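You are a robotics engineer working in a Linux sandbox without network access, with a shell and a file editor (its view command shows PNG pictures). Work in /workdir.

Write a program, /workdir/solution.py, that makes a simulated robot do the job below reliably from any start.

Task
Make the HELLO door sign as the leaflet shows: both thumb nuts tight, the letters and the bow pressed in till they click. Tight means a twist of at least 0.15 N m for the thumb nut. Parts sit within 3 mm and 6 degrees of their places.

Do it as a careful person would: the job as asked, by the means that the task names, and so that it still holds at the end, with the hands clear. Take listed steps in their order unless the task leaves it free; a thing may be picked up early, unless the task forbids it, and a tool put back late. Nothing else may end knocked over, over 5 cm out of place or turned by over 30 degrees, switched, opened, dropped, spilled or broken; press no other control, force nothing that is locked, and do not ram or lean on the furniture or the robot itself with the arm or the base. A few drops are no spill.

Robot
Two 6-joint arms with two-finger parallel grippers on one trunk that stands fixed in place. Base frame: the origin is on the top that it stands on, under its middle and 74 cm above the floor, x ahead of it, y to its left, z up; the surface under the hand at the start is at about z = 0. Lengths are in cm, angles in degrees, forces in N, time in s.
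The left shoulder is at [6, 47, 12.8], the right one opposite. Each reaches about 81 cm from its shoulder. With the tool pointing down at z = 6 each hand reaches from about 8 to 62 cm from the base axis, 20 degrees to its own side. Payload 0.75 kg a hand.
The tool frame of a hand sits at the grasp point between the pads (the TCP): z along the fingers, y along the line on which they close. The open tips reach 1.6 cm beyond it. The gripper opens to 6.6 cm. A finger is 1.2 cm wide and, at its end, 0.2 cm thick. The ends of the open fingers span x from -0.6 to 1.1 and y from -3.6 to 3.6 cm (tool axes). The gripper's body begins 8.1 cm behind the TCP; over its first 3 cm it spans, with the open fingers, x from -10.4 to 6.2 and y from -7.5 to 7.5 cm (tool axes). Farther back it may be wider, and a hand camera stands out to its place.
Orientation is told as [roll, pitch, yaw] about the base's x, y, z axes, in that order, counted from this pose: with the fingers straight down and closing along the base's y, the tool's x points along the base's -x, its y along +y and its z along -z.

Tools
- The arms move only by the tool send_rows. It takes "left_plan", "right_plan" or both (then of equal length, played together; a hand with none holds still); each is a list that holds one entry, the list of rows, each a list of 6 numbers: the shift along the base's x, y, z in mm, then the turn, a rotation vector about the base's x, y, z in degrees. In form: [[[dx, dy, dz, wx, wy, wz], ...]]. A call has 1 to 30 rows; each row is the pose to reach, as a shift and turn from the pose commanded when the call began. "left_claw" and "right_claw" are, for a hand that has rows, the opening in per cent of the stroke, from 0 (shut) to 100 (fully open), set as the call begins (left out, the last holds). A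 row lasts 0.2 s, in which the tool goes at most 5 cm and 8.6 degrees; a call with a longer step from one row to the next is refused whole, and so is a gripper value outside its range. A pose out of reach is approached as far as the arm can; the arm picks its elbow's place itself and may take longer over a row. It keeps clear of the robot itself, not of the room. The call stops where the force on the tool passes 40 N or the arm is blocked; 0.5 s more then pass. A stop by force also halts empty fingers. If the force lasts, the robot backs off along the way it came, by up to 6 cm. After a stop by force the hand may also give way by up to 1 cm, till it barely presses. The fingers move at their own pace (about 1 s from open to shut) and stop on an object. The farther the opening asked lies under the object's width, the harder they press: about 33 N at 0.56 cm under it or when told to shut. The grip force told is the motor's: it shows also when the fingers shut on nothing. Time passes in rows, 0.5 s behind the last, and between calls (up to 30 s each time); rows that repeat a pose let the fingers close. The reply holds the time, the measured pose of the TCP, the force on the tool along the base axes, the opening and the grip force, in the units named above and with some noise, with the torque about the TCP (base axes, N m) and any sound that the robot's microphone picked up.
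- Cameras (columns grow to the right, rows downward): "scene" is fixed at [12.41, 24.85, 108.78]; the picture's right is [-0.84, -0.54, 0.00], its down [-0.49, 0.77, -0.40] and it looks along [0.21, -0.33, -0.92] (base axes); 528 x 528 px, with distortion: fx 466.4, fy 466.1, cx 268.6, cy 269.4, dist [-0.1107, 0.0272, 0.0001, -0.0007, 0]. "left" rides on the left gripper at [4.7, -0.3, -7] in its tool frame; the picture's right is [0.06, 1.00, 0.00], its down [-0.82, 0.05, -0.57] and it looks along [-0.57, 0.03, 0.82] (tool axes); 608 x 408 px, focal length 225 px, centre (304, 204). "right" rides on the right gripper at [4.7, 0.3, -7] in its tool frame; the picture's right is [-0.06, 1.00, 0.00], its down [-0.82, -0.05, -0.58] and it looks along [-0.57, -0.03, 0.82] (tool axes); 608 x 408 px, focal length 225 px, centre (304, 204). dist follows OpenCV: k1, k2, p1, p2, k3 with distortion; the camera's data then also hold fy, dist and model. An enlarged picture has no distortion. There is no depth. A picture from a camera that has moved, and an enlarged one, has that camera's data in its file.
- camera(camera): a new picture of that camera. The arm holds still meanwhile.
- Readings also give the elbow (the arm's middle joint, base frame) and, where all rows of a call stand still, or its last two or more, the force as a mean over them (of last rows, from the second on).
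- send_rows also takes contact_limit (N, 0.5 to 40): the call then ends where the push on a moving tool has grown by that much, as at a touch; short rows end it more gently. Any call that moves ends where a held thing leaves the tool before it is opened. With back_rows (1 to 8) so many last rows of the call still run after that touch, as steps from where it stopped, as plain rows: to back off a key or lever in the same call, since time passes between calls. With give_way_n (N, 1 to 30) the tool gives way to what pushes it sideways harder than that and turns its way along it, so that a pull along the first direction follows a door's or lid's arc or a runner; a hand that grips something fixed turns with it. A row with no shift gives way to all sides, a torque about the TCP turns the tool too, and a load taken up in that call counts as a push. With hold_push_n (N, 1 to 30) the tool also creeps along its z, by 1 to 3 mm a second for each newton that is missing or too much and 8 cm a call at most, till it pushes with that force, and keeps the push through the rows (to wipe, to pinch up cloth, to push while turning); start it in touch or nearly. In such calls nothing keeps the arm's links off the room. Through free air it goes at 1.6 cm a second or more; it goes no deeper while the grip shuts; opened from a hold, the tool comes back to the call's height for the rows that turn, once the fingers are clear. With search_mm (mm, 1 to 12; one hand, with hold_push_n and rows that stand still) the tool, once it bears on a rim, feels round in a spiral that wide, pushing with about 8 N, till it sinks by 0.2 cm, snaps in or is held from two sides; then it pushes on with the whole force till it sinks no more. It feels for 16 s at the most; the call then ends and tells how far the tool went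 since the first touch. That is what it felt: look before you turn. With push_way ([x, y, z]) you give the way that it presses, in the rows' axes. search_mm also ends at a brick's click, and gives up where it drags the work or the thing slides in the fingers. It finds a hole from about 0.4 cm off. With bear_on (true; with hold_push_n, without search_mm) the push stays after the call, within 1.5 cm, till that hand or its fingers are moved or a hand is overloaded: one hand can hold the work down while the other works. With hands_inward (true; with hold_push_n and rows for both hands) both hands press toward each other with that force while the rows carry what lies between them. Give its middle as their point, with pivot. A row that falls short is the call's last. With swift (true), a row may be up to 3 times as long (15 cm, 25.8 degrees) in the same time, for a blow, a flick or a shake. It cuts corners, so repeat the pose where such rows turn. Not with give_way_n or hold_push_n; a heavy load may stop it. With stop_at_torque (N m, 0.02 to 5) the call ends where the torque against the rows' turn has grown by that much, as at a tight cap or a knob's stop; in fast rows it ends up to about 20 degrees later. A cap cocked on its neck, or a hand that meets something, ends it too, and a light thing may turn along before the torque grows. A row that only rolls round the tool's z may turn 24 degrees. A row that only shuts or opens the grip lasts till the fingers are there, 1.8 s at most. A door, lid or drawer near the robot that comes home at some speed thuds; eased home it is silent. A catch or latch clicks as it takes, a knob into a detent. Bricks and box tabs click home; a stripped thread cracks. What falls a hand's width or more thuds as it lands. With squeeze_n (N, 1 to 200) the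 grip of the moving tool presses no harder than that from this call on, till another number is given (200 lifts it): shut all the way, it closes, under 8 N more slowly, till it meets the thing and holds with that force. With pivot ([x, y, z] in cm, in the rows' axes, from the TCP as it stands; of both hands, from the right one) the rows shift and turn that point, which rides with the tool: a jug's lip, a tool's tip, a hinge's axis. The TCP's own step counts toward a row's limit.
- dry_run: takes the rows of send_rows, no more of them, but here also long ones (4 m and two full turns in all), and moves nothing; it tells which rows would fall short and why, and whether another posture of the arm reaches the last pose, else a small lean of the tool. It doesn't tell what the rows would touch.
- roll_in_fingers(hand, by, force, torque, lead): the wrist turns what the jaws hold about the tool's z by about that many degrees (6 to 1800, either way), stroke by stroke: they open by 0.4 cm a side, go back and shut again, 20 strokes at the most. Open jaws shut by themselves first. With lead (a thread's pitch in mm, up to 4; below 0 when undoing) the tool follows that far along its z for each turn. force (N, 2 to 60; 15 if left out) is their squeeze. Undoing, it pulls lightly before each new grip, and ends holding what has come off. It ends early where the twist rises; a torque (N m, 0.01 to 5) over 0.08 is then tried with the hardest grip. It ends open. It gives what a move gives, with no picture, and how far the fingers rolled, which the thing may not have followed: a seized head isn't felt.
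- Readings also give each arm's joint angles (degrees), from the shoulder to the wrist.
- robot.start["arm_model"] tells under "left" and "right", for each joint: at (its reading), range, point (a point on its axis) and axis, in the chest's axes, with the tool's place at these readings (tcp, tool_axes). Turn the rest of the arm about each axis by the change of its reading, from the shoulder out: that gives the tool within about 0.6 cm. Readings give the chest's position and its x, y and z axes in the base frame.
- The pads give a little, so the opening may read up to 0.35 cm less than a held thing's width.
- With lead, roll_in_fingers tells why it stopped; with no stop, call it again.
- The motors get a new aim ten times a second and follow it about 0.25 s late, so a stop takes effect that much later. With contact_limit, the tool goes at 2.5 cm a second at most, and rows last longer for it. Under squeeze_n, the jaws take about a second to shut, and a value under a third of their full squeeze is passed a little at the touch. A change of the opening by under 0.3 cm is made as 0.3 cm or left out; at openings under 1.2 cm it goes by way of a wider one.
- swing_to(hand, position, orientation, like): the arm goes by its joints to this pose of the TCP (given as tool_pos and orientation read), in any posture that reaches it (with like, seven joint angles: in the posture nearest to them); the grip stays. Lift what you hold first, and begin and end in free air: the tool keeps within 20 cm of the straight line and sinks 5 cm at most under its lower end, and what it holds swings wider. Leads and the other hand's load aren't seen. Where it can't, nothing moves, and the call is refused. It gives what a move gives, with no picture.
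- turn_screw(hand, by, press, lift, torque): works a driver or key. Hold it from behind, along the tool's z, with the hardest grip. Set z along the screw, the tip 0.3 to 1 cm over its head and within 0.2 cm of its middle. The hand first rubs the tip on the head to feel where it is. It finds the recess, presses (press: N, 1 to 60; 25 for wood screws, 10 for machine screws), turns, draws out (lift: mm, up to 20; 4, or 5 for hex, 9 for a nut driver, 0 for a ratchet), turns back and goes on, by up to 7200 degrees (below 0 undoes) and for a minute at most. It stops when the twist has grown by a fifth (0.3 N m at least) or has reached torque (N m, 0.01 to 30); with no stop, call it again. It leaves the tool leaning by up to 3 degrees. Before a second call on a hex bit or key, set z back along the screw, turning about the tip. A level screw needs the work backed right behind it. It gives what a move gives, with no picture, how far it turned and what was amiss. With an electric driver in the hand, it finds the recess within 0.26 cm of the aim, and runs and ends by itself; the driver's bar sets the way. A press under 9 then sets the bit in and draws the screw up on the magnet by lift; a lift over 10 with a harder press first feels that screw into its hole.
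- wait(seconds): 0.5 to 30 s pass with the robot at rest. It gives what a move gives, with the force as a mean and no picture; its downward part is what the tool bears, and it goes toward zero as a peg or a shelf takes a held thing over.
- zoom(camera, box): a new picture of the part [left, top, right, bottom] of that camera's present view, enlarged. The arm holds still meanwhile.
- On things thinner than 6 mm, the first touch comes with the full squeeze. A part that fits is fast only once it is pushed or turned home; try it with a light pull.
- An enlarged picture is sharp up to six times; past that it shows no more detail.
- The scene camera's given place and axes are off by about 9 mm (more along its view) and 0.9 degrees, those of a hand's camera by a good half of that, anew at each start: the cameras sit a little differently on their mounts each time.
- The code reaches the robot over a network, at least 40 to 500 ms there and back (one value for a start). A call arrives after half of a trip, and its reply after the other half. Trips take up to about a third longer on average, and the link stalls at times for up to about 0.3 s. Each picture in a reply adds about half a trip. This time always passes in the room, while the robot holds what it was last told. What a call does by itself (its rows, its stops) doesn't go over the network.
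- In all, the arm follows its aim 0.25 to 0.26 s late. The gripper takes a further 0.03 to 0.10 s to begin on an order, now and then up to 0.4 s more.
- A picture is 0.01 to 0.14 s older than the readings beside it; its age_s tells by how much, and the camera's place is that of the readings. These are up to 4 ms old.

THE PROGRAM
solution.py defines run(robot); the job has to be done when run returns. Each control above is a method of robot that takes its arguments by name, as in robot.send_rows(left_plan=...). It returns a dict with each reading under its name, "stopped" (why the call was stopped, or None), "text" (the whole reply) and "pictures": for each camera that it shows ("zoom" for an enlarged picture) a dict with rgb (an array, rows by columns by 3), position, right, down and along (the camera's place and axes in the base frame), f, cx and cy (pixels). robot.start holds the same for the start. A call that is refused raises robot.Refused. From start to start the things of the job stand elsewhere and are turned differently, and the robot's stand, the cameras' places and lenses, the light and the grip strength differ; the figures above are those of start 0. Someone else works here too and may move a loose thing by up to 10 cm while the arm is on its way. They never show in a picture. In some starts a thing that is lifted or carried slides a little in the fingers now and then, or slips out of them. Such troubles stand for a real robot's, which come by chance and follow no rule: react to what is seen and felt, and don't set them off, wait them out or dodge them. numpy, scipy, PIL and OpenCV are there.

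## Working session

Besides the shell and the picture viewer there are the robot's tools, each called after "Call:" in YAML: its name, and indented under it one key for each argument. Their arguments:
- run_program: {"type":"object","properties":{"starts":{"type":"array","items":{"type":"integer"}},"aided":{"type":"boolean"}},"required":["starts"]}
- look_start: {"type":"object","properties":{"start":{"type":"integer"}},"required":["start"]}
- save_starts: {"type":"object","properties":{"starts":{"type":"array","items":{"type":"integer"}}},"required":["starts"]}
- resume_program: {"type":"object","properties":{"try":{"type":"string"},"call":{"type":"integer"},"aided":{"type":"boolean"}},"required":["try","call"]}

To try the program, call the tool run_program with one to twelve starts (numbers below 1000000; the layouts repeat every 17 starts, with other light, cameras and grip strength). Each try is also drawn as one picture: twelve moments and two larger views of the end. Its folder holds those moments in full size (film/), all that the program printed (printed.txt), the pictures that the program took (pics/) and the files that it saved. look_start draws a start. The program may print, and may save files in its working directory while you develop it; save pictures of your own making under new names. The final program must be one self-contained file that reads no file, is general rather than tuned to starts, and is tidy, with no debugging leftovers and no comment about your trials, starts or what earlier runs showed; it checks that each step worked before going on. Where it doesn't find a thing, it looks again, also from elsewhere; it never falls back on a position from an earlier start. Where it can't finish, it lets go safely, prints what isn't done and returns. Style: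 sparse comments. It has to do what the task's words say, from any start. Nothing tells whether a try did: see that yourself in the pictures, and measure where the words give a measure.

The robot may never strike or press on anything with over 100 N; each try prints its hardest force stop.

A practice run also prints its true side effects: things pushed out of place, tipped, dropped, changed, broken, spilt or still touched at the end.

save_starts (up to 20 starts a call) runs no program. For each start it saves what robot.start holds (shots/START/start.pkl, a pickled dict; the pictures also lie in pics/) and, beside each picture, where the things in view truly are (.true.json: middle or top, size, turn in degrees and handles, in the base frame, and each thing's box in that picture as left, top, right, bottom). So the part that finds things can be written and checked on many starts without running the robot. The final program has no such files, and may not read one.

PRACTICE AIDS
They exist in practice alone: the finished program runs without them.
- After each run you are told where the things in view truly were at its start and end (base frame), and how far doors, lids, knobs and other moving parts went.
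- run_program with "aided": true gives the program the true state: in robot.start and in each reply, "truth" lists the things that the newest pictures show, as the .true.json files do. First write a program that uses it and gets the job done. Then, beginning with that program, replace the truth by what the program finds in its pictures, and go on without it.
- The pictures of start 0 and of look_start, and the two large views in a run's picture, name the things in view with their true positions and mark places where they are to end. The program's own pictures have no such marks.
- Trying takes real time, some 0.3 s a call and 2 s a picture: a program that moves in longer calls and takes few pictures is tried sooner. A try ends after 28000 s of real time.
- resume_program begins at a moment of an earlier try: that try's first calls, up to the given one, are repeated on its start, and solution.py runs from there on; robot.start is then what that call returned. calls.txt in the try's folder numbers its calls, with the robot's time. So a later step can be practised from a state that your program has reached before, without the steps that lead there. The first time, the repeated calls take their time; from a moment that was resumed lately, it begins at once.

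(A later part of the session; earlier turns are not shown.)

```bash
cd /workdir && cat src/d_arm.py
```

```text
# ---------------------------------------------------------------- the arms

JOINTS = [0, 1, 3, 4, 5, 6]
STIFFNESS = np.array([90.0, 90, 140, 35, 55, 10])  # N m per rad
STRAY = np.array([0.04, 0.12, 0.12, 0.04, 0.1, 0.05]) * DEG
SHOULDER = np.eye(6)[1]
DOWN = np.diag([-1.0, 1, -1])
STROKE, TIP, WRIST = 6.6, 1.6, 20.0
KNUCKLES = np.array([(0, y, -4) for y in (-4, 0, 4)])


def tool_down(at, yaw):
    return pose(at, rot(Z * yaw) @ DOWN)


def raised(T, by):
    return pose(Z * by) @ T


class Trouble(Exception):
    """The job can't go on."""


class Slip(Exception):
    """The part isn't where it should be, and has to be found again."""


class Arm:
    """One arm with its camera. Poses given and taken are true ones; joint angles are as read."""

    def __init__(self, robot, side):
        self.robot, self.side = robot, side
        model, chest = robot.start["arm_model"][side], np.array(robot.start["chest position"])
        # the last joint is counted clockwise, as a nut is tightened
        self.senses = np.r_[np.ones(5), np.sign(np.dot(model["axis"][-1], model["tool_axes"][2]))]
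        self.zero = np.array(model["at"])[JOINTS] * DEG * self.senses
        self.limits = np.sort(np.array(model["range"])[JOINTS] * DEG * self.senses[:, None])
        self.points = np.array(model["point"])[JOINTS] + chest
        self.axes = np.array([unit(model["axis"][j]) for j in JOINTS]) * self.senses[:, None]
        self.home = pose(np.array(model["tcp"]) + chest, Rotation.from_matrix(np.array(model["tool_axes"]).T).as_matrix())
        self.offsets, self.shift = np.zeros(6), np.zeros(3)
        self.sightings = []
        self.note(robot.start)
        # the joints' friction bands, the weights (N) of hand and elbow that make them sag, and what sag is left
        self.habits = np.r_[np.array([0.11, 1.1, 0.4, 0.07, 0.17, 0.14]) * DEG, 3, 2.6, np.zeros(6)]
        self.doubt = np.diag(np.r_[[0.15] * 3, [0.35 * DEG] * 3, 0.2 * self.habits[:6], 1, 2, STRAY] ** 2)
        self.aim = self.q - self.sag(self.q)
        self.camera = Picture(robot.start["pictures"][side])
        self.nominal_mount = inv(self.chain(self.q)[0]) @ self.camera.given
        self.mount = self.nominal_mount
        self.load, self.held, self.snapped = None, np.eye(4), False

    def chain(self, q):
        R, t, axes, points = np.eye(3), np.zeros(3), np.empty((6, 3)), np.empty((6, 3))
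        for j in range(6):
            axes[j], points[j] = R @ self.axes[j], R @ self.points[j] + t
            R = R @ rot(self.axes[j] * (q[j] - self.zero[j]))
            t = points[j] - R @ self.points[j]
        T = pose(t, R) @ self.home
        return T, np.r_[np.cross(axes, T[:3, 3] - points).T, axes.T]

    def invert(self, T, q):
        for _ in range(25):
            now, J = self.chain(q)
            miss = np.r_[T[:3, 3] - now[:3, 3], cv2.Rodrigues(T[:3, :3] @ now[:3, :3].T)[0].ravel()]
            if np.abs(miss).max() < 1e-4:
                return q
            change = np.linalg.solve(J.T @ J + 1e-5 * np.eye(6), J.T @ miss)
            q = q + change / max(1, np.abs(change).max() / 0.5)
        return None

    def place(self, q):
        return pose(self.shift) @ self.chain(q + self.offsets)[0]

    @property
    def shoulder(self):
        return self.points[1] + self.shift

    @property
    def tool(self):
        return self.place(self.q)

    @property
    def carried(self):
        return self.tool @ self.held

    def unload(self):
        self.load, self.held = None, np.eye(4)

    def solve(self, T, near=None):
        """Joint angles for a pose, or None where it is out of comfortable reach."""
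        out = apply(T, -Z * WRIST) - self.shoulder
        if norm(out) > 59.0:
            return None
        T, seed = pose(-self.shift) @ T, near
        if near is None:
            seed = np.array([np.arctan2(out[1], out[0]), 0.2, 1.3, 0, 1.5, 0])
            seed[5] = rotvec(inv(self.chain(seed)[0]) @ T)[2]
        q = self.invert(T, seed)
        if q is None:
            return None
        q = q - self.offsets
        if near is None:
            q[5] = (q[5] + np.pi) % (2 * np.pi) - np.pi
        margin = (4 if near is None else 1) * DEG
        return q if np.all((q > self.limits[:, 0] + margin) & (q < self.limits[:, 1] - margin)) else None

    def from_foot(self, q):
        """How far the hand is from the middle of the arm's own foot."""
        return np.linalg.norm(apply(self.chain(q)[0], KNUCKLES) - np.r_[self.points[1, :2], 4], axis=1).min()

    def note(self, reply):
        get = lambda name: reply[f"{self.side}_{name}"]
        read_pose = pose(get("tool_pos"), Rotation.from_euler("xyz", get("orientation"), degrees=True).as_matrix() @ DOWN)
        angles = np.array(get("joint angles"))[JOINTS] * DEG * self.senses
        q = self.invert(read_pose, angles)
        self.q = angles if q is None else q
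        self.opening = get("opening")
        self.force = np.array(reply.get(f"{self.side}_mean force", get("ft_force")))
        self.torque = np.array(get("wrist_torque"))

    def give(self, q):
        """How far the joints give to a newton of weight at the hand and at the elbow."""
        T, J = self.chain(q)
        lever = J[2] + np.cross(J[3:].T, -T[:3, 2] * 14)[:, 2]
        return -np.c_[lever, np.eye(6)[1] * (lever[1] - lever[2])] / (100 * STIFFNESS[:, None])

    def sag(self, q):
        return self.give(q) @ self.habits[6:8] + self.habits[8:]

    def call(self, name, **args):
        reply = getattr(self.robot, name)(**args)
        if name == "send_rows":
            self.note(reply)
        for sound in re.findall(r"\b(snap|click|pop)\b", " ".join(re.findall(r"heard:.*", reply["text"]))):
            self.snapped = sound != "pop"
        return reply

    def play(self, aims, opening=None, **extra):
        """Sends joint aims as rows. Tells whether all of them ran."""
        poses = [self.chain(self.aim)[0]]
        for aim in aims:
            A, B = poses[-1], self.chain(aim)[0]
            move, spin = B[:3, 3] - A[:3, 3], rotvec(B[:3, :3] @ A[:3, :3].T)
            n = int(max(norm(move) / 4.8, norm(spin) / ((25 if extra.get("swift") else 8.3) * DEG))) + 1
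            poses += [pose(A[:3, 3] + move * k / n, rot(spin * k / n) @ A[:3, :3]) for k in range(1, n + 1)]
        if opening is not None:
            extra[self.side + "_claw"] = float(np.clip(opening / STROKE * 100, 0, 100))
        while len(poses) > 1:
            A = poses[0]
            rows = [np.r_[(B[:3, 3] - A[:3, 3]) * 10, rotvec(B[:3, :3] @ A[:3, :3].T) / DEG] for B in poses[1:31]]
            far = [k for k, row in enumerate(rows) if norm(row[3:]) > 165]
            rows = rows[:far[0]] if far else rows
            reply = self.call("send_rows", **{self.side + "_plan": [np.round(rows, 3).tolist()]}, **extra)
            poses = poses[len(rows):]
            if reply["stopped"] or any("out of reach" in key for key in reply):
                log("stopped", self.side, reply["stopped"], [key for key in reply if "out of reach" in key])  #dbg
                self.lose_aim("now the measured" in reply["text"])
                if self.load and "left the tool" in reply["text"]:
                    raise Slip
                return False
        self.aim = np.array(aims[-1])
        if self.load and not fills(self.load, self.held, self.opening):
            raise Slip
        return True

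    def follow(self, path, opening=None, free=True, **extra):
        """Goes along joint angles. Each aim leads its joint by the friction's lag, and lets go of it at the end."""
        begin, aims, way = self.q, [], np.zeros(6)
        kept = np.exp(-norm(path[-1] - begin) / 0.3)
        self.habits[8:] *= kept
        self.doubt[14:] *= kept
        self.doubt[:, 14:] *= kept
        self.doubt[14:, 14:] += np.diag(STRAY ** 2 * (1.03 - kept ** 2))
        for before, q in zip([begin] + path, path):
            way = np.where(np.abs(q - before) > 0.02 * DEG, np.sign(q - before), way)
            aims.append(q - self.sag(q) + way * self.habits[:6])
        done = self.play(aims + aims[-1:] * 2 + [path[-1] - self.sag(path[-1])], opening, **extra)
        if done and free:
            trace("follow", self.side, begin, path[-1], self.q, way, self.habits.copy(), gap(self.place(path[-1]), self.tool))  #dbg
            self.learn(way, self.q - path[-1])
        return done

    def learn(self, way, beyond):
        """Shares the joints' misses out among the aim, as we reckon it, the friction and the sag."""
        T, J = self.chain(self.aim)
        M = np.linalg.inv(J)
        M[:, 3:] = M[:, 3:] @ T[:3, :3]
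        moved = way != 0
        H = np.c_[M, -np.diag(way), self.give(self.q), np.eye(6)][moved]
        noise = M @ np.diag(np.r_[[0.06] * 3, [0.1 * DEG] * 3] ** 2) @ M.T + np.eye(6) * (0.1 * DEG) ** 2
        gain = self.doubt @ H.T @ np.linalg.inv(H @ self.doubt @ H.T + noise[moved][:, moved])
        change = gain @ beyond[moved]
        self.doubt -= gain @ H @ self.doubt
        self.aim = self.aim + M @ change[:6]
        self.habits += change[6:]
        self.habits[:6] = np.maximum(self.habits[:6], 0)
        trace("learn", self.side, change[:6])  #dbg

    def lose_aim(self, reset):
        """A stop leaves the aim near the arm, or resets it to the arm's very place."""
        self.aim = self.q - (0 if reset else self.sag(self.q))
        self.doubt[:6, :6] += np.diag(np.r_[[0.3] * 3, [0.3 * DEG] * 3] ** 2)

    def extent(self, T):
        """How far ahead and how low the load, or else the fingertips, reach with the hand at this pose."""
        points = apply(T @ self.held, SHAPES[self.load].a) if self.load else apply(T, [Z * TIP])
        return np.array([points[:, 0].max(), points[:, 2].min()])

    def swing(self, T, opening=None, pace=1.0):
        """Moves through free air, turning the way that the joints allow; the load neither dips nor swings out ahead."""
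        goal, A = self.solve(T), self.tool
        if goal is None:
            return False
        samples = [self.place(self.q + (goal - self.q) * s) for s in np.linspace(0, 1, 9)]
        moves = np.array([gap(A, B) for A, B in zip(samples, samples[1:])])
        n = int(8 * max(np.linalg.norm(moves[:, :3], axis=1).max() / 4, np.linalg.norm(moves[:, 3:], axis=1).max() / 0.13) / pace) + 2
        path, ends = [], np.array([self.extent(A), self.extent(T)])
        for s in np.minimum(np.arange(1, n + 1) / (n - 0.7), 1):
            q = self.q + (goal - self.q) * s
            U = pose(A[:3, 3] * (1 - s) + T[:3, 3] * s, self.place(q)[:3, :3])
            straight = self.solve(pose(X * min(ends[:, 0].max() - self.extent(U)[0], 0)) @ U, q)
            q = q if straight is None else straight
            for _ in range(3):
                dip = ends[:, 1] @ (1 - s, s) - self.extent(self.place(q))[1]
                q = q + SHOULDER * max(dip, 0) / self.chain(q)[1][2, 1]
            path.append(q)
        return self.follow(path, opening)

    def line(self, T, opening=None, pace=1.0, **extra):
        A, q, path = self.tool, self.q, []
        move = gap(A, T)
        n = int(max(norm(move[:3]) / 2.5, norm(move[3:]) / 0.11) / pace) + 1
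        for k in range(1, n + 1):
            q = self.solve(A @ step(move * k / n), q)
            if q is None:
                return False
            path.append(q)
        return self.follow(path, opening, **extra)

    def settle(self, T, within=0.08, tries=4):
        for _ in range(tries):
            miss = gap(self.tool, T)
            if max(norm(miss[:2]), abs(miss[2]) / 2, 6 * norm(miss[3:])) < within:
                return True
            self.line(T)
        return norm(gap(self.tool, T)[:3]) < 3 * within

    def sunk(self, q, z):
        """The joints once the shoulder alone has brought the load, or the empty hand, to this height."""
        for _ in range(2):
            q = q + SHOULDER * (z - (self.place(q) @ self.held)[2, 3]) / self.chain(q)[1][2, 1]
        return q

    def line_up(self, goal, within, half, tries=12):
        """Hovers so that the shoulder alone, which strays least, would lower the held part onto the goal.

        Tells whether it got there.
        """
        held = self.held
        for left in range(tries, -1, -1):
            q = self.sunk(self.q, goal[2, 3])
            miss = gap(self.place(q) @ held, goal)
            height = self.carried[2, 3] - goal[2, 3]
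            level = 0.2 < height < 0.85 and norm(miss[3:5]) < 0.7 * DEG
            off = np.abs(miss[:2]).max() + half * abs(miss[5])
            if not left or level and off < within * (1.8 - 0.8 * left / tries):
                return off < 6 * within
            if level:
                effect = np.array([gap(self.place(q) @ held, self.place(q + 1e-3 * e) @ held) / 1e-3 for e in np.eye(6)]).T
                effect = effect[[0, 1, 5]][:, [0, 4, 5]] * [[1], [1], [half + 0.5]]
                change = np.linalg.solve(effect, miss[[0, 1, 5]] * (1, 1, half + 0.5))
                worth = np.abs(change) * np.linalg.norm(effect, axis=0) > 0.4 * within
                self.follow([self.q + np.eye(6)[:, [0, 4, 5]] @ (change * worth)])
            else:
                q = self.solve(goal @ inv(held), self.q)
                if q is None:
                    return False
                q = self.sunk(q, goal[2, 3] + 0.55)
                self.follow([(self.q + q) / 2, q])

    def lower(self, z):
        q = self.sunk(self.q, z)
        return self.follow([self.q + (q - self.q) * s for s in (0.4, 0.7, 1)], free=False)

    def strain(self, force):
        """How far the aims have to lie beyond the joints for the hand to push with this force."""
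        return self.chain(self.q)[1][:3].T @ force / 100 / (2 * STIFFNESS)

    def press(self, force):
        """Pushes straight down with about so many newtons, each joint bearing its share, and lets up again."""
        rest, strain = self.q - self.sag(self.q), self.strain(-Z * force)
        done = self.play([rest + strain * s for s in (0.3, 0.5, 0.7, 0.85, 1, 1, 1)])
        log("pressed", force, self.force, self.tool[:3, 3])  #dbg
        if done:
            self.play([self.q - self.sag(self.q) + strain * s for s in (0.6, 0.3, 0)])

    def feel(self):
        """Lets the robot feel round for the hole under what the hand holds."""
        reply = self.call("send_rows", **{self.side + "_plan": [[[0.0] * 6] * 3]}, hold_push_n=8, search_mm=3, push_way=[0, 0, -1])
        self.lose_aim(False)
        if "now the measured" not in reply["text"]:
            self.aim = self.aim + self.strain(-self.force)
            self.doubt[:6, :6] *= 4
            self.play([self.q - self.sag(self.q)] * 2)
        log("felt", self.force)  #dbg

    def roll(self, to, pace, opening=None, **extra):
        """Turns the last joint alone, by so much a row."""
        n = int(abs(to - self.aim[5]) / pace) + 1
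        aims = [np.r_[self.aim[:5], angle] for angle in np.linspace(self.aim[5], to, n + 1)[1:]]
        return self.play(aims, opening, swift=bool(pace > 8.3 * DEG), **extra)

    def twist(self):
        """The torque (N m) with which the hand turns what it holds clockwise."""
        return float(-self.torque @ self.tool[:3, 2])

    def grip(self, opening, rows=2, **extra):
        self.play([self.aim] * rows, opening, **extra)

    def picture(self, points=None):
        """A picture, enlarged round these points, whose pose is the camera's true one; the fingers are masked."""
        if points is None:
            pic = Picture(self.call("camera", camera=self.side)["pictures"][self.side])
        else:
            self.camera.pose = self.tool @ self.mount
            pic = Picture(self.call("zoom", camera=self.side, box=self.camera.box_round(points))["pictures"]["zoom"])
        q = self.invert(pic.given @ inv(self.nominal_mount), self.q)
        self.q = pic.q = self.q if q is None else q
        pic.opening = self.opening
        return self.locate_camera(pic)

    def locate_camera(self, pic):
        pic.tool = self.place(pic.q)
        pic.pose = pic.tool @ self.mount
        mask = finger_shape(pic.opening, True).draw(np.zeros_like(pic.hidden), pic, pic.tool)
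        grow = 2 * int(pic.f / 80) + 3
        pic.hidden = cv2.dilate(mask, np.ones((grow, grow), np.uint8))
        return pic

    def calibrate_mount(self, pics):
        """Finds where the camera sits on the hand from the fingers' outline."""
        sights = []
        for original in pics:
            pic = copy.copy(original)
            pic.rgb = np.maximum(pic.rgb, 0.36 * np.percentile(pic.rgb, 80))
            pic.smooth, pic.pose = cv2.GaussianBlur(pic.rgb, (0, 0), 0.7), self.nominal_mount
            pic.hidden = np.ones_like(pic.hidden)
            half = int(pic.opening * 16 + 90)
            pic.hidden[:330, pic.size[0] // 2 - half:pic.size[0] // 2 + half] = 0
            sights.append(Sight(pic, finger_shape(pic.opening)))
        sd = [0.6, 0.6, 0.9, 0.008, 0.008, 0.008]
        best = max((fit(sights, slide(sights[:1], pose(self.nominal_mount[:3, 2] * depth), 1.5)[0], sd,
                        (10, 6, 3, 3), np.eye(4)) for depth in (-2.2, -1.1, 0, 1.1, 2.2)), key=lambda f: f.share)
        if best.share > 0.6:
            self.mount = inv(best.T) @ self.nominal_mount
        return best.share

    def calibrate_joints(self, pic, seen, known):
        """Refines the joints' zero errors from a thing seen at one pose and known to be at another."""
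        self.sightings.append((pic.q, known @ inv(seen) @ pic.tool))
        noise = np.r_[[0.07] * 3, [0.25 * DEG] * 3]
        spread = np.r_[np.array([1.2, 0.5, 0.5, 3, 3, 3]) * DEG, 2, 2, 0.3]
        for _ in range(3):
            rows, misses = [np.diag(1 / spread)], [-np.r_[self.offsets, self.shift] / spread]
            for q, T in self.sightings:
                now, J = self.chain(q + self.offsets)
                rows.append(np.c_[J, np.eye(6, 3)] / noise[:, None])
                misses.append(np.r_[T[:3, 3] - now[:3, 3] - self.shift, rotvec(T[:3, :3] @ now[:3, :3].T)] / noise)
            change = np.linalg.lstsq(np.concatenate(rows), np.concatenate(misses), rcond=None)[0]
            self.offsets, self.shift = self.offsets + change[:6], self.shift + change[6:]
```

```bash
cd /workdir && sed -n 292,340p src/f_job.py && cat src/e_find.py src/e_grasp.py
```

```text
        return pose(Z * clear - T[:3, 0] * back - self.round[:3, 1] * down) @ T

    def stages(self, name, taker, goals):
        """Ways to lay the part on the free half of the round, from where the taker can bring it to a goal."""
        between = apply(inv(self.round), (self.left.shoulder + self.right.shoulder) / 2 + X * 23)[0]
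        room, up, turns, lying = STAGE[name]
        others, stages = [(p.shape, p.T) for p in self.loose if p.name != name], []
        for along in np.clip(between, -room, room) * np.array([1, 0.4]):
            for S in spins(turns)[:turns // len(twins(name))]:
                T = self.round @ pose((along, up, 0)) @ S @ lying
                cost = abs(along) / room + crowding(others, apply(T, SHAPES[name].a), 1)
                cost += min(self.plan(taker, Part(name, T), goals)[1], 30)
                stages += [Goal(T @ twin, cost=cost) for twin in twins(name)]
        return sorted(stages, key=lambda goal: goal.cost)

    def fetch(self, arm, name, goals):
        """Gets such a part into the hand, by way of the round if need be."""
        staged = False
        for _ in range(10):
            if not self.known([name]):
                self.look_round(name)
            part = self.known([name])[0]
            giver, aims = arm, goals
            G, cost = self.plan(arm, part, goals)
            if cost > (30 if staged else 9):
                aims = self.stages(name, arm, goals)
                giver, (G, cost) = min(((a, self.plan(a, part, aims)) for a in (self.right, self.left)),
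                                       key=lambda way: (way[1][1], norm(part.middle - way[0].shoulder)))
            part, pic = self.inspect(giver, part, pose(R=DOWN) if G is None else G)
            if part and self.pick(giver, part, aims, pic):
                if aims is goals:
                    return
                self.stage(giver, aims)
                staged = True
        raise Trouble(f"the {name} could not be picked up")

    def pick(self, arm, part, goals, first):
        """Takes the part up. Tells whether it is in the hand."""
        name = part.name
        G, cost = self.plan(arm, part, goals)
        if G is None:
            part.score -= 0.2
            return False
        self.failed.append(part.T @ G)
        if not arm.swing(part.T @ G @ pose(-Z * 3.2), open_for(name)):
            return False
        pic = arm.picture(apply(part.T, FRAME[name] * 1.25) if name in FRAME else None)
        found = fit_close(pic, name, part.T, [0.25, 0.25, 0.25, 0.07, 0.07, 0.05], [Sight(first, part.shape)] if name != "nut" else [])
        log("pre-grasp", name, round(cost, 1), round(found.share, 2), G6(part.T, found.T), round(lean(found.T) / DEG, 1), apply(found.T, part.shape.middle)[2], rotvec(G @ pose(R=DOWN)) / DEG)  #dbg


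# ---------------------------------------------------------------- finding things

RIM = Shape(DISC.faces, WHITE)


def find_round(pic):
    """The round's middle, wherever it lies on the table."""
    fits = []
    for x in (25, 45):
        for y in (-30, -10, 10, 30):
            near = slide([Sight(pic, RIM)], flat(x, y, ROUND_TOP, 0), 16)[0]
            near = pose(pic.on_level(pic.project(near[:3, 3]), ROUND_TOP))
            fits.append(fit([Sight(pic, RIM)], near, [3, 3, 1.5, 0.015, 0.015, 0.01], (8, 4, 3)))
    return max(fits, key=lambda f: f.share * min(f.count, 50))


def turn_round(pic, T, before, placed):
    """The round's whole pose, by its grooves, studs and peg, or by the parts placed on it when it lay as before."""
    sd = [1, 1, 1.5, 0.01, 0.01, 0.1]
    T = fit([Sight(pic, RIM)], T, sd[:5] + [0.001], (12, 6, 3)).T
    marks = [Sight(pic, SLAB if p.name == "plank" else p.shape, offset=inv(before) @ p.T) for p in placed]
    marks += [Sight(pic, PEG), Sight(pic, STUDS)]

    def score(U):
        return sum(s.residuals(U, 4)[1].mean() for s in marks if s.measure(U, 5, 3))

    turns = sorted((T @ turn(Z * a * DEG) for a in range(0, 360, 3)), key=score)[-3:]
    return max((fit(marks + [Sight(pic, DISC)], U, sd, (6, 4, 3)) for U in turns), key=lambda f: f.share)


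LETTERS = "HELO"
# half length, turns to try, and ways to lie (tilt about x and y, height of the origin over the ground)
LYING = {"plank": (15, range(0, 360, 6), [(0, 0, 0)]),
         "leaf": (9.5, range(0, 180, 10), [(0, 0, 0)]),
         "bow": (5, range(0, 360, 20), [(26, 0, 0), (14, 20, 0), (14, -20, 0), (-45, 0, 0)]),
         "nut": (1.5, [0], [(0, 0, 0)]),
         "H": (2.9, range(0, 180, 15), [(0, 0, 0)]), "O": (2.9, range(0, 180, 15), [(0, 0, 0)]),
         "E": (2.9, range(0, 360, 15), [(0, 0, 0)]), "L": (2.9, range(0, 360, 15), [(0, 0, 0)])}


def tint_map(view, name):
    """The part's tint over its usual level in the view, within the range that a part shows."""
    level = np.log(view.smooth + 10) @ SHAPES[name].tint
    if name == "nut":
        glint = int(2.2 * view.f / view.pose[2, 3]) | 1
        level = cv2.morphologyEx(level, cv2.MORPH_CLOSE, cv2.getStructuringElement(cv2.MORPH_ELLIPSE, (glint, glint)))
    clear = (view.hidden == 0) & (view.smooth.max(2) > 22)
    usual = np.percentile(level[clear], 35) if clear.any() else 0
    return np.where(clear, np.clip(level - usual, -0.1, 0.45), 0).astype(np.float32)


def likeness(level, figure, margin):
    """How much the map looks like the figure on a plain ground, for each place of the figure's box."""
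    support = np.zeros_like(figure)
    cv2.fillConvexPoly(support, cv2.boxPoints(cv2.minAreaRect(cv2.findNonZero(figure))).round().astype(np.int32), 1)
    support = cv2.dilate(support, cv2.getStructuringElement(cv2.MORPH_ELLIPSE, (2 * margin + 1,) * 2))
    x, y, w, h = cv2.boundingRect(support)
    figure, support = (m[y:y + h, x:x + w].astype(np.float32) for m in (figure, support))
    support /= support.sum()
    share = (figure * support).sum()
    mean, square, together = (cv2.matchTemplate(a, b, cv2.TM_CCORR) for a, b in
                              ((level, support), (level ** 2, support), (level, (figure - share) * support)))
    score = together / np.sqrt(share * (1 - share) * (np.maximum(square - mean ** 2, 0) + 0.04 ** 2) + 1e-9)
    return score, (x, y)


class Part:
    def __init__(self, name, T, score=0.0):
        self.name, self.T, self.score = name, T, score

    @property
    def shape(self):
        return SHAPES[self.name]

    @property
    def middle(self):
        return apply(self.T, self.shape.middle)


def judge(pic, name, T):
    """How well a part at this pose explains the colours round it, up to 1."""
    half = LYING[name][0]
    view = pic.plan(apply(T, SHAPES[name].middle), 1.5 * half + 3, 0.06 + half / 60)
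    figure = SHAPES[name].draw(np.zeros_like(view.hidden), view, T)
    if (figure & view.hidden).sum() >= 0.6 * figure.sum():
        return 0.0
    score, (x, y) = likeness(tint_map(view, name), figure & ~view.hidden, 6)
    return float(score[y, x])


def identify(pic, names, at, span):
    """The part, out of those named, that the picture shows within span of this point."""
    half = LYING[names[0]][0]
    cell = 0.08 + half / 35
    view = pic.plan(at, 1.25 * half + span + 1.5, cell)
    level = tint_map(view, names[0])
    guesses = []
    for name in names:
        shape = SHAPES[name]
        for tx, ty, _ in LYING[name][2]:
            for yaw in LYING[name][1]:
                T = flat(*at, yaw * DEG) @ turn(np.array([tx, ty, 0]) * DEG) @ pose(-shape.middle)
                score, corner = likeness(level, shape.draw(np.zeros_like(view.hidden), view, T), 4)
                _, best, _, place = cv2.minMaxLoc(score)
                guesses.append((best, name, pose(np.r_[(np.array(place) - corner) * (cell, -cell), 0]) @ T))
    guesses.sort(key=lambda g: -g[0])
    parts = []
    for best, name, T in guesses[:5]:
        if best > max(0.35, guesses[0][0] - 0.12):
            found = fit_part([pic], name, T, 0.5)
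            parts.append(Part(name, found.T, (judge(pic, name, found.T) + found.share) / 2))
    return max(parts, key=lambda p: p.score, default=Part(names[0], pose(at)))


def fit_part(pics, name, T, off):
    """Fits a lying part whose outline may be off by so many cm."""
    shape, half = SHAPES[name], LYING[name][0]
    centre = pose(shape.middle)
    tilt = 0.25 if name == "bow" else min(0.15, 0.6 / half)
    reach = int(np.clip(off * pics[-1].f / norm(pics[-1].pose[:3, 3] - T[:3, 3]), 4, 24))
    found = fit([Sight(pic, shape, offset=inv(centre)) for pic in pics], T @ centre,
                [1, 1, 0.7, tilt, tilt, 0.01 if name == "nut" else 0.3], (reach, reach * 2 // 3 + 1, 4, 3), spacing=3)
    found.T = found.T @ inv(centre)
    return found


def fit_close(pic, name, T, sd, more=(), form=np.eye(4)):
    """Fits a part that is seen from close by; where it has slipped from T, looks round there."""
    centre = pose(SHAPES[name].middle * Z)
    sights = [Sight(pic, shape) for shape in CLOSE[name]] + list(more)
    for sight in sights:
        sight.offset = inv(centre) @ form
    reach, sd = int(pic.f / 40) + 4, np.array(sd)
    spins = [turn(Z * a * DEG) for a in ((0, -5, 5) if name == "nut" else (0,))]
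    found = max((fit(sights, T @ centre @ S, sd, (reach, reach // 2 + 1, 4, 3)) for S in spins), key=lambda f: f.share)
    if found.share < 0.8:
        moved = slide([Sight(pic, SHAPES[name], offset=inv(centre) @ form)], T @ centre, 1.5)[0]
        found = max([found] + [fit(sights, moved @ S, 3 * sd, (2 * reach, reach, reach // 2 + 1, 4, 3)) for S in spins],
                    key=lambda f: f.share)
    show([s for s in sights if s.pic is pic], found.T, name)  #dbg
    found.T = found.T @ inv(centre)
    return found


def search(pic, names, at, span, ground):
    """All parts of these names that the picture shows within span of this point, where there is ground for them."""
    half = LYING[names[0]][0]
    size, cell = min(half / 1.7, 3), 0.3
    at = np.array([at[0], at[1], BOARD_TOP + 0.8])
    view = pic.plan(at, span + 3, cell)
    level = tint_map(view, names[0])
    spots = cv2.GaussianBlur(level, (0, 0), size / cell) - cv2.GaussianBlur(level, (0, 0), 2.5 * size / cell)
    top = (spots == cv2.dilate(spots, np.ones((int(half / cell) | 1,) * 2))) & (spots > 0.025)
    places = [view.on_level(ij[::-1], at[2]) for ij in np.argwhere(top)[np.argsort(-spots[top])]]
    places = [pic.on_level(pic.project(p), ground(p) + 0.8) for p in places if ground(p)][:9 if half < 4 else 3]
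    parts = []
    for part in sorted((identify(pic, names, p, 0.6 * half) for p in places), key=lambda p: -p.score):
        if part.score > 0.6 and ground(part.middle) and all(norm(part.middle - p.middle) > half for p in parts):
            parts.append(part)
    return parts


# ---------------------------------------------------------------- choosing a grasp

PAD = np.array([0.36, 0, TIP - 0.5])
# width between the fingers, places along the part, height of the fingertips over its origin
HOLDS = {"plank": (5.8, [0], 0.3), "leaf": (2.55, [0], 0.65), "bow": (1.9, [0], 2.8), "nut": (2.6, [0], 0.45),
         "H": (4.4, [-1.27, 1.27], 0.85), "E": (4.4, [0, -1.2, 1.2], 0.85), "L": (4.4, [-1.27], 0.85), "O": (4.4, [0], 0.85)}
# a letter may also be taken by its sides, this far up, though only to lay it down again
SIDEWAYS, LETTER_WIDTH = {"H": 0, "E": -1.75, "L": -1.68, "O": 0}, 3.6
# how high over its seat the part enters, how true it has to be there, its half length,
# and how far aside (from the camera, down the sign) and how high it is held to see the seat
ENTRY = {"plank": (STUD_TOP, 0.07, 13, (0, 0), 3.1), "nut": (STUD_TOP - PLANK_TOP, 0.04, 0, (3, 0), 2.4),
         "leaf": (PEG_TOP, 0.04, 0.7, (1, 4.2), 3.2), "bow": (PEG_TOP - BOW_SEAT, 0.03, 0.3, (1.5, 4), 3.6),
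         **{name: (POCKET_DEPTH, 0.035, 2, (0, 0), 3.4) for name in LETTERS}}
# how high over its seat a part may stand once it is let go there
PROUD = {"plank": 0.25, "nut": 1.1, "leaf": 0.25, "bow": 1.3, **{name: 0.4 for name in LETTERS}}
FRAME = {name: np.r_[level_ring(box(w, h), 0), level_ring(box(w, h), top)] for name, w, h, top in
         [("nut", 3.2, 3.2, NUT_TOP), ("leaf", 7, 5, HUB_TOP), ("bow", 9.4, 6, BOW_TOP)] + [(n, 5, 6.6, LETTER_TOP) for n in LETTERS]}
# where the fingertips press: along the part, how far apart, how high
PRESS = {"H": (0, 0.5, LETTER_TOP), "E": (0, 3.3, LETTER_TOP), "L": (-0.7, 3.2, LETTER_TOP), "O": (0, 3.2, LETTER_TOP),
         "bow": (0, 0.5, BOW_TOP)}
# where a part is laid between two grasps: how far along and up the round, in how many turns, and how it lies
STAGE = {"plank": (6, -6.6, 1, pose()), "leaf": (5, -8.4, 2, pose()), "nut": (9, -8.4, 12, pose()),
         "bow": (4, -9.7, 12, pose(Y * 2) @ turn(X * 23 * DEG)), **{name: (5, -9.5, 8, pose()) for name in LETTERS}}
BODY = np.array([(x, y, z) for x in (-10.4, -2, 6.2) for y in (-7.5, 0, 7.5) for z in (-8.1, -14)])


def open_for(name):
    return min(HOLDS[name][0] + 1.1, STROKE)


def sideways(name, held):
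    return name in SIDEWAYS and abs(held[1, 0]) > 0.7


def fills(name, held, opening):
    """Whether the shut fingers stand as far apart as they do on this part."""
    width = LETTER_WIDTH if sideways(name, held) else HOLDS[name][0]
    return -(0.9 if name == "bow" else 0.5) < opening - width < 0.3


def suits(name, held):
    """Whether a part held so can be put into its seat."""
    if name in GLYPHS:
        return not sideways(name, held) and apply(inv(held), finger_points(HOLDS[name][0]))[:, 2].min() > 0.36
    return name != "nut" or lean(held) < 7 * DEG


def squash(name, opening):
    """The bow is soft, and narrows as a whole between the fingers."""
    return np.diag([1, min((opening + 0.05) / HOLDS[name][0], 1) if name == "bow" else 1, 1, 1])


def spins(count):
    return [turn(Z * 2 * np.pi * k / count) for k in range(count)]


def twins(name):
    """The turns that leave the part looking the same."""
    return spins({"nut": 12, "H": 2, "O": 2, "leaf": 2}.get(name, 1))


def grasps(name):
    """Poses of the tool in the part's frame, each with what it costs, the cheapest first."""
    _, places, height = HOLDS[name]
    pad = PAD * (0.15 if name == "nut" else 1, 1, 1)
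    rolls = {"plank": [0], "nut": [0], "bow": [0, -12, 12, -24, 24]}.get(name, [0, -12, 12])
    spots = [(pose(X * x), 0.2 * abs(x)) for x in places]
    if name in SIDEWAYS:
        spots.append((flat(0, SIDEWAYS[name], 0, np.pi / 2), 1))
    found = [(raised(spot, height + 0.5 + higher) @ spin @ pose(R=DOWN) @ turn(Y * tilt * DEG) @ turn(X * roll * DEG) @ pose(-pad),
              cost + 4 * higher + (tilt / 9) ** 2 + abs(roll) / 4)
             for spot, cost in spots for higher in (0, 0.5 if name == "nut" else 0.3) for spin in spins(12 if name == "nut" else 2)
             for tilt in (0, -12, 12, -24, 24, -36, 36) for roll in rolls]
    return sorted(found, key=lambda grasp: grasp[1])


def squared(name, held):
    """How the part sits once the fingers have shut on it."""
    across = unit(held[1, :3] * (X if sideways(name, held) else Y + X * (name == "nut")))
    held = pose(PAD, align(held[:3, :3] @ across, Y)) @ pose(-PAD) @ held
    return pose(-Y * held[1, 3]) @ held


def finger_points(opening):
    return np.array([(x, side * (opening / 2 + out), z) for side in (-1, 1)
                     for x, out, z in ((-0.15, 0, TIP), (0.9, 0, TIP), (-0.15, 0.2, TIP), (0.9, 0.2, TIP),
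                                       (-0.6, 0.8, 0.3), (1.1, 0.8, 0.3), (-1, 1.3, -0.7), (1.3, 1.3, -0.7))])


def crowding(things, points, room):
    """The cost of the points having less than this room from the boxes round these (shape, pose) pairs."""
    cost = 0
    for shape, T in things:
        P = apply(inv(T), points)
        cost += 12 * max(room - np.maximum(shape.a.min(0) - P, P - shape.a.max(0)).max(1).min(), 0)
    return cost
```

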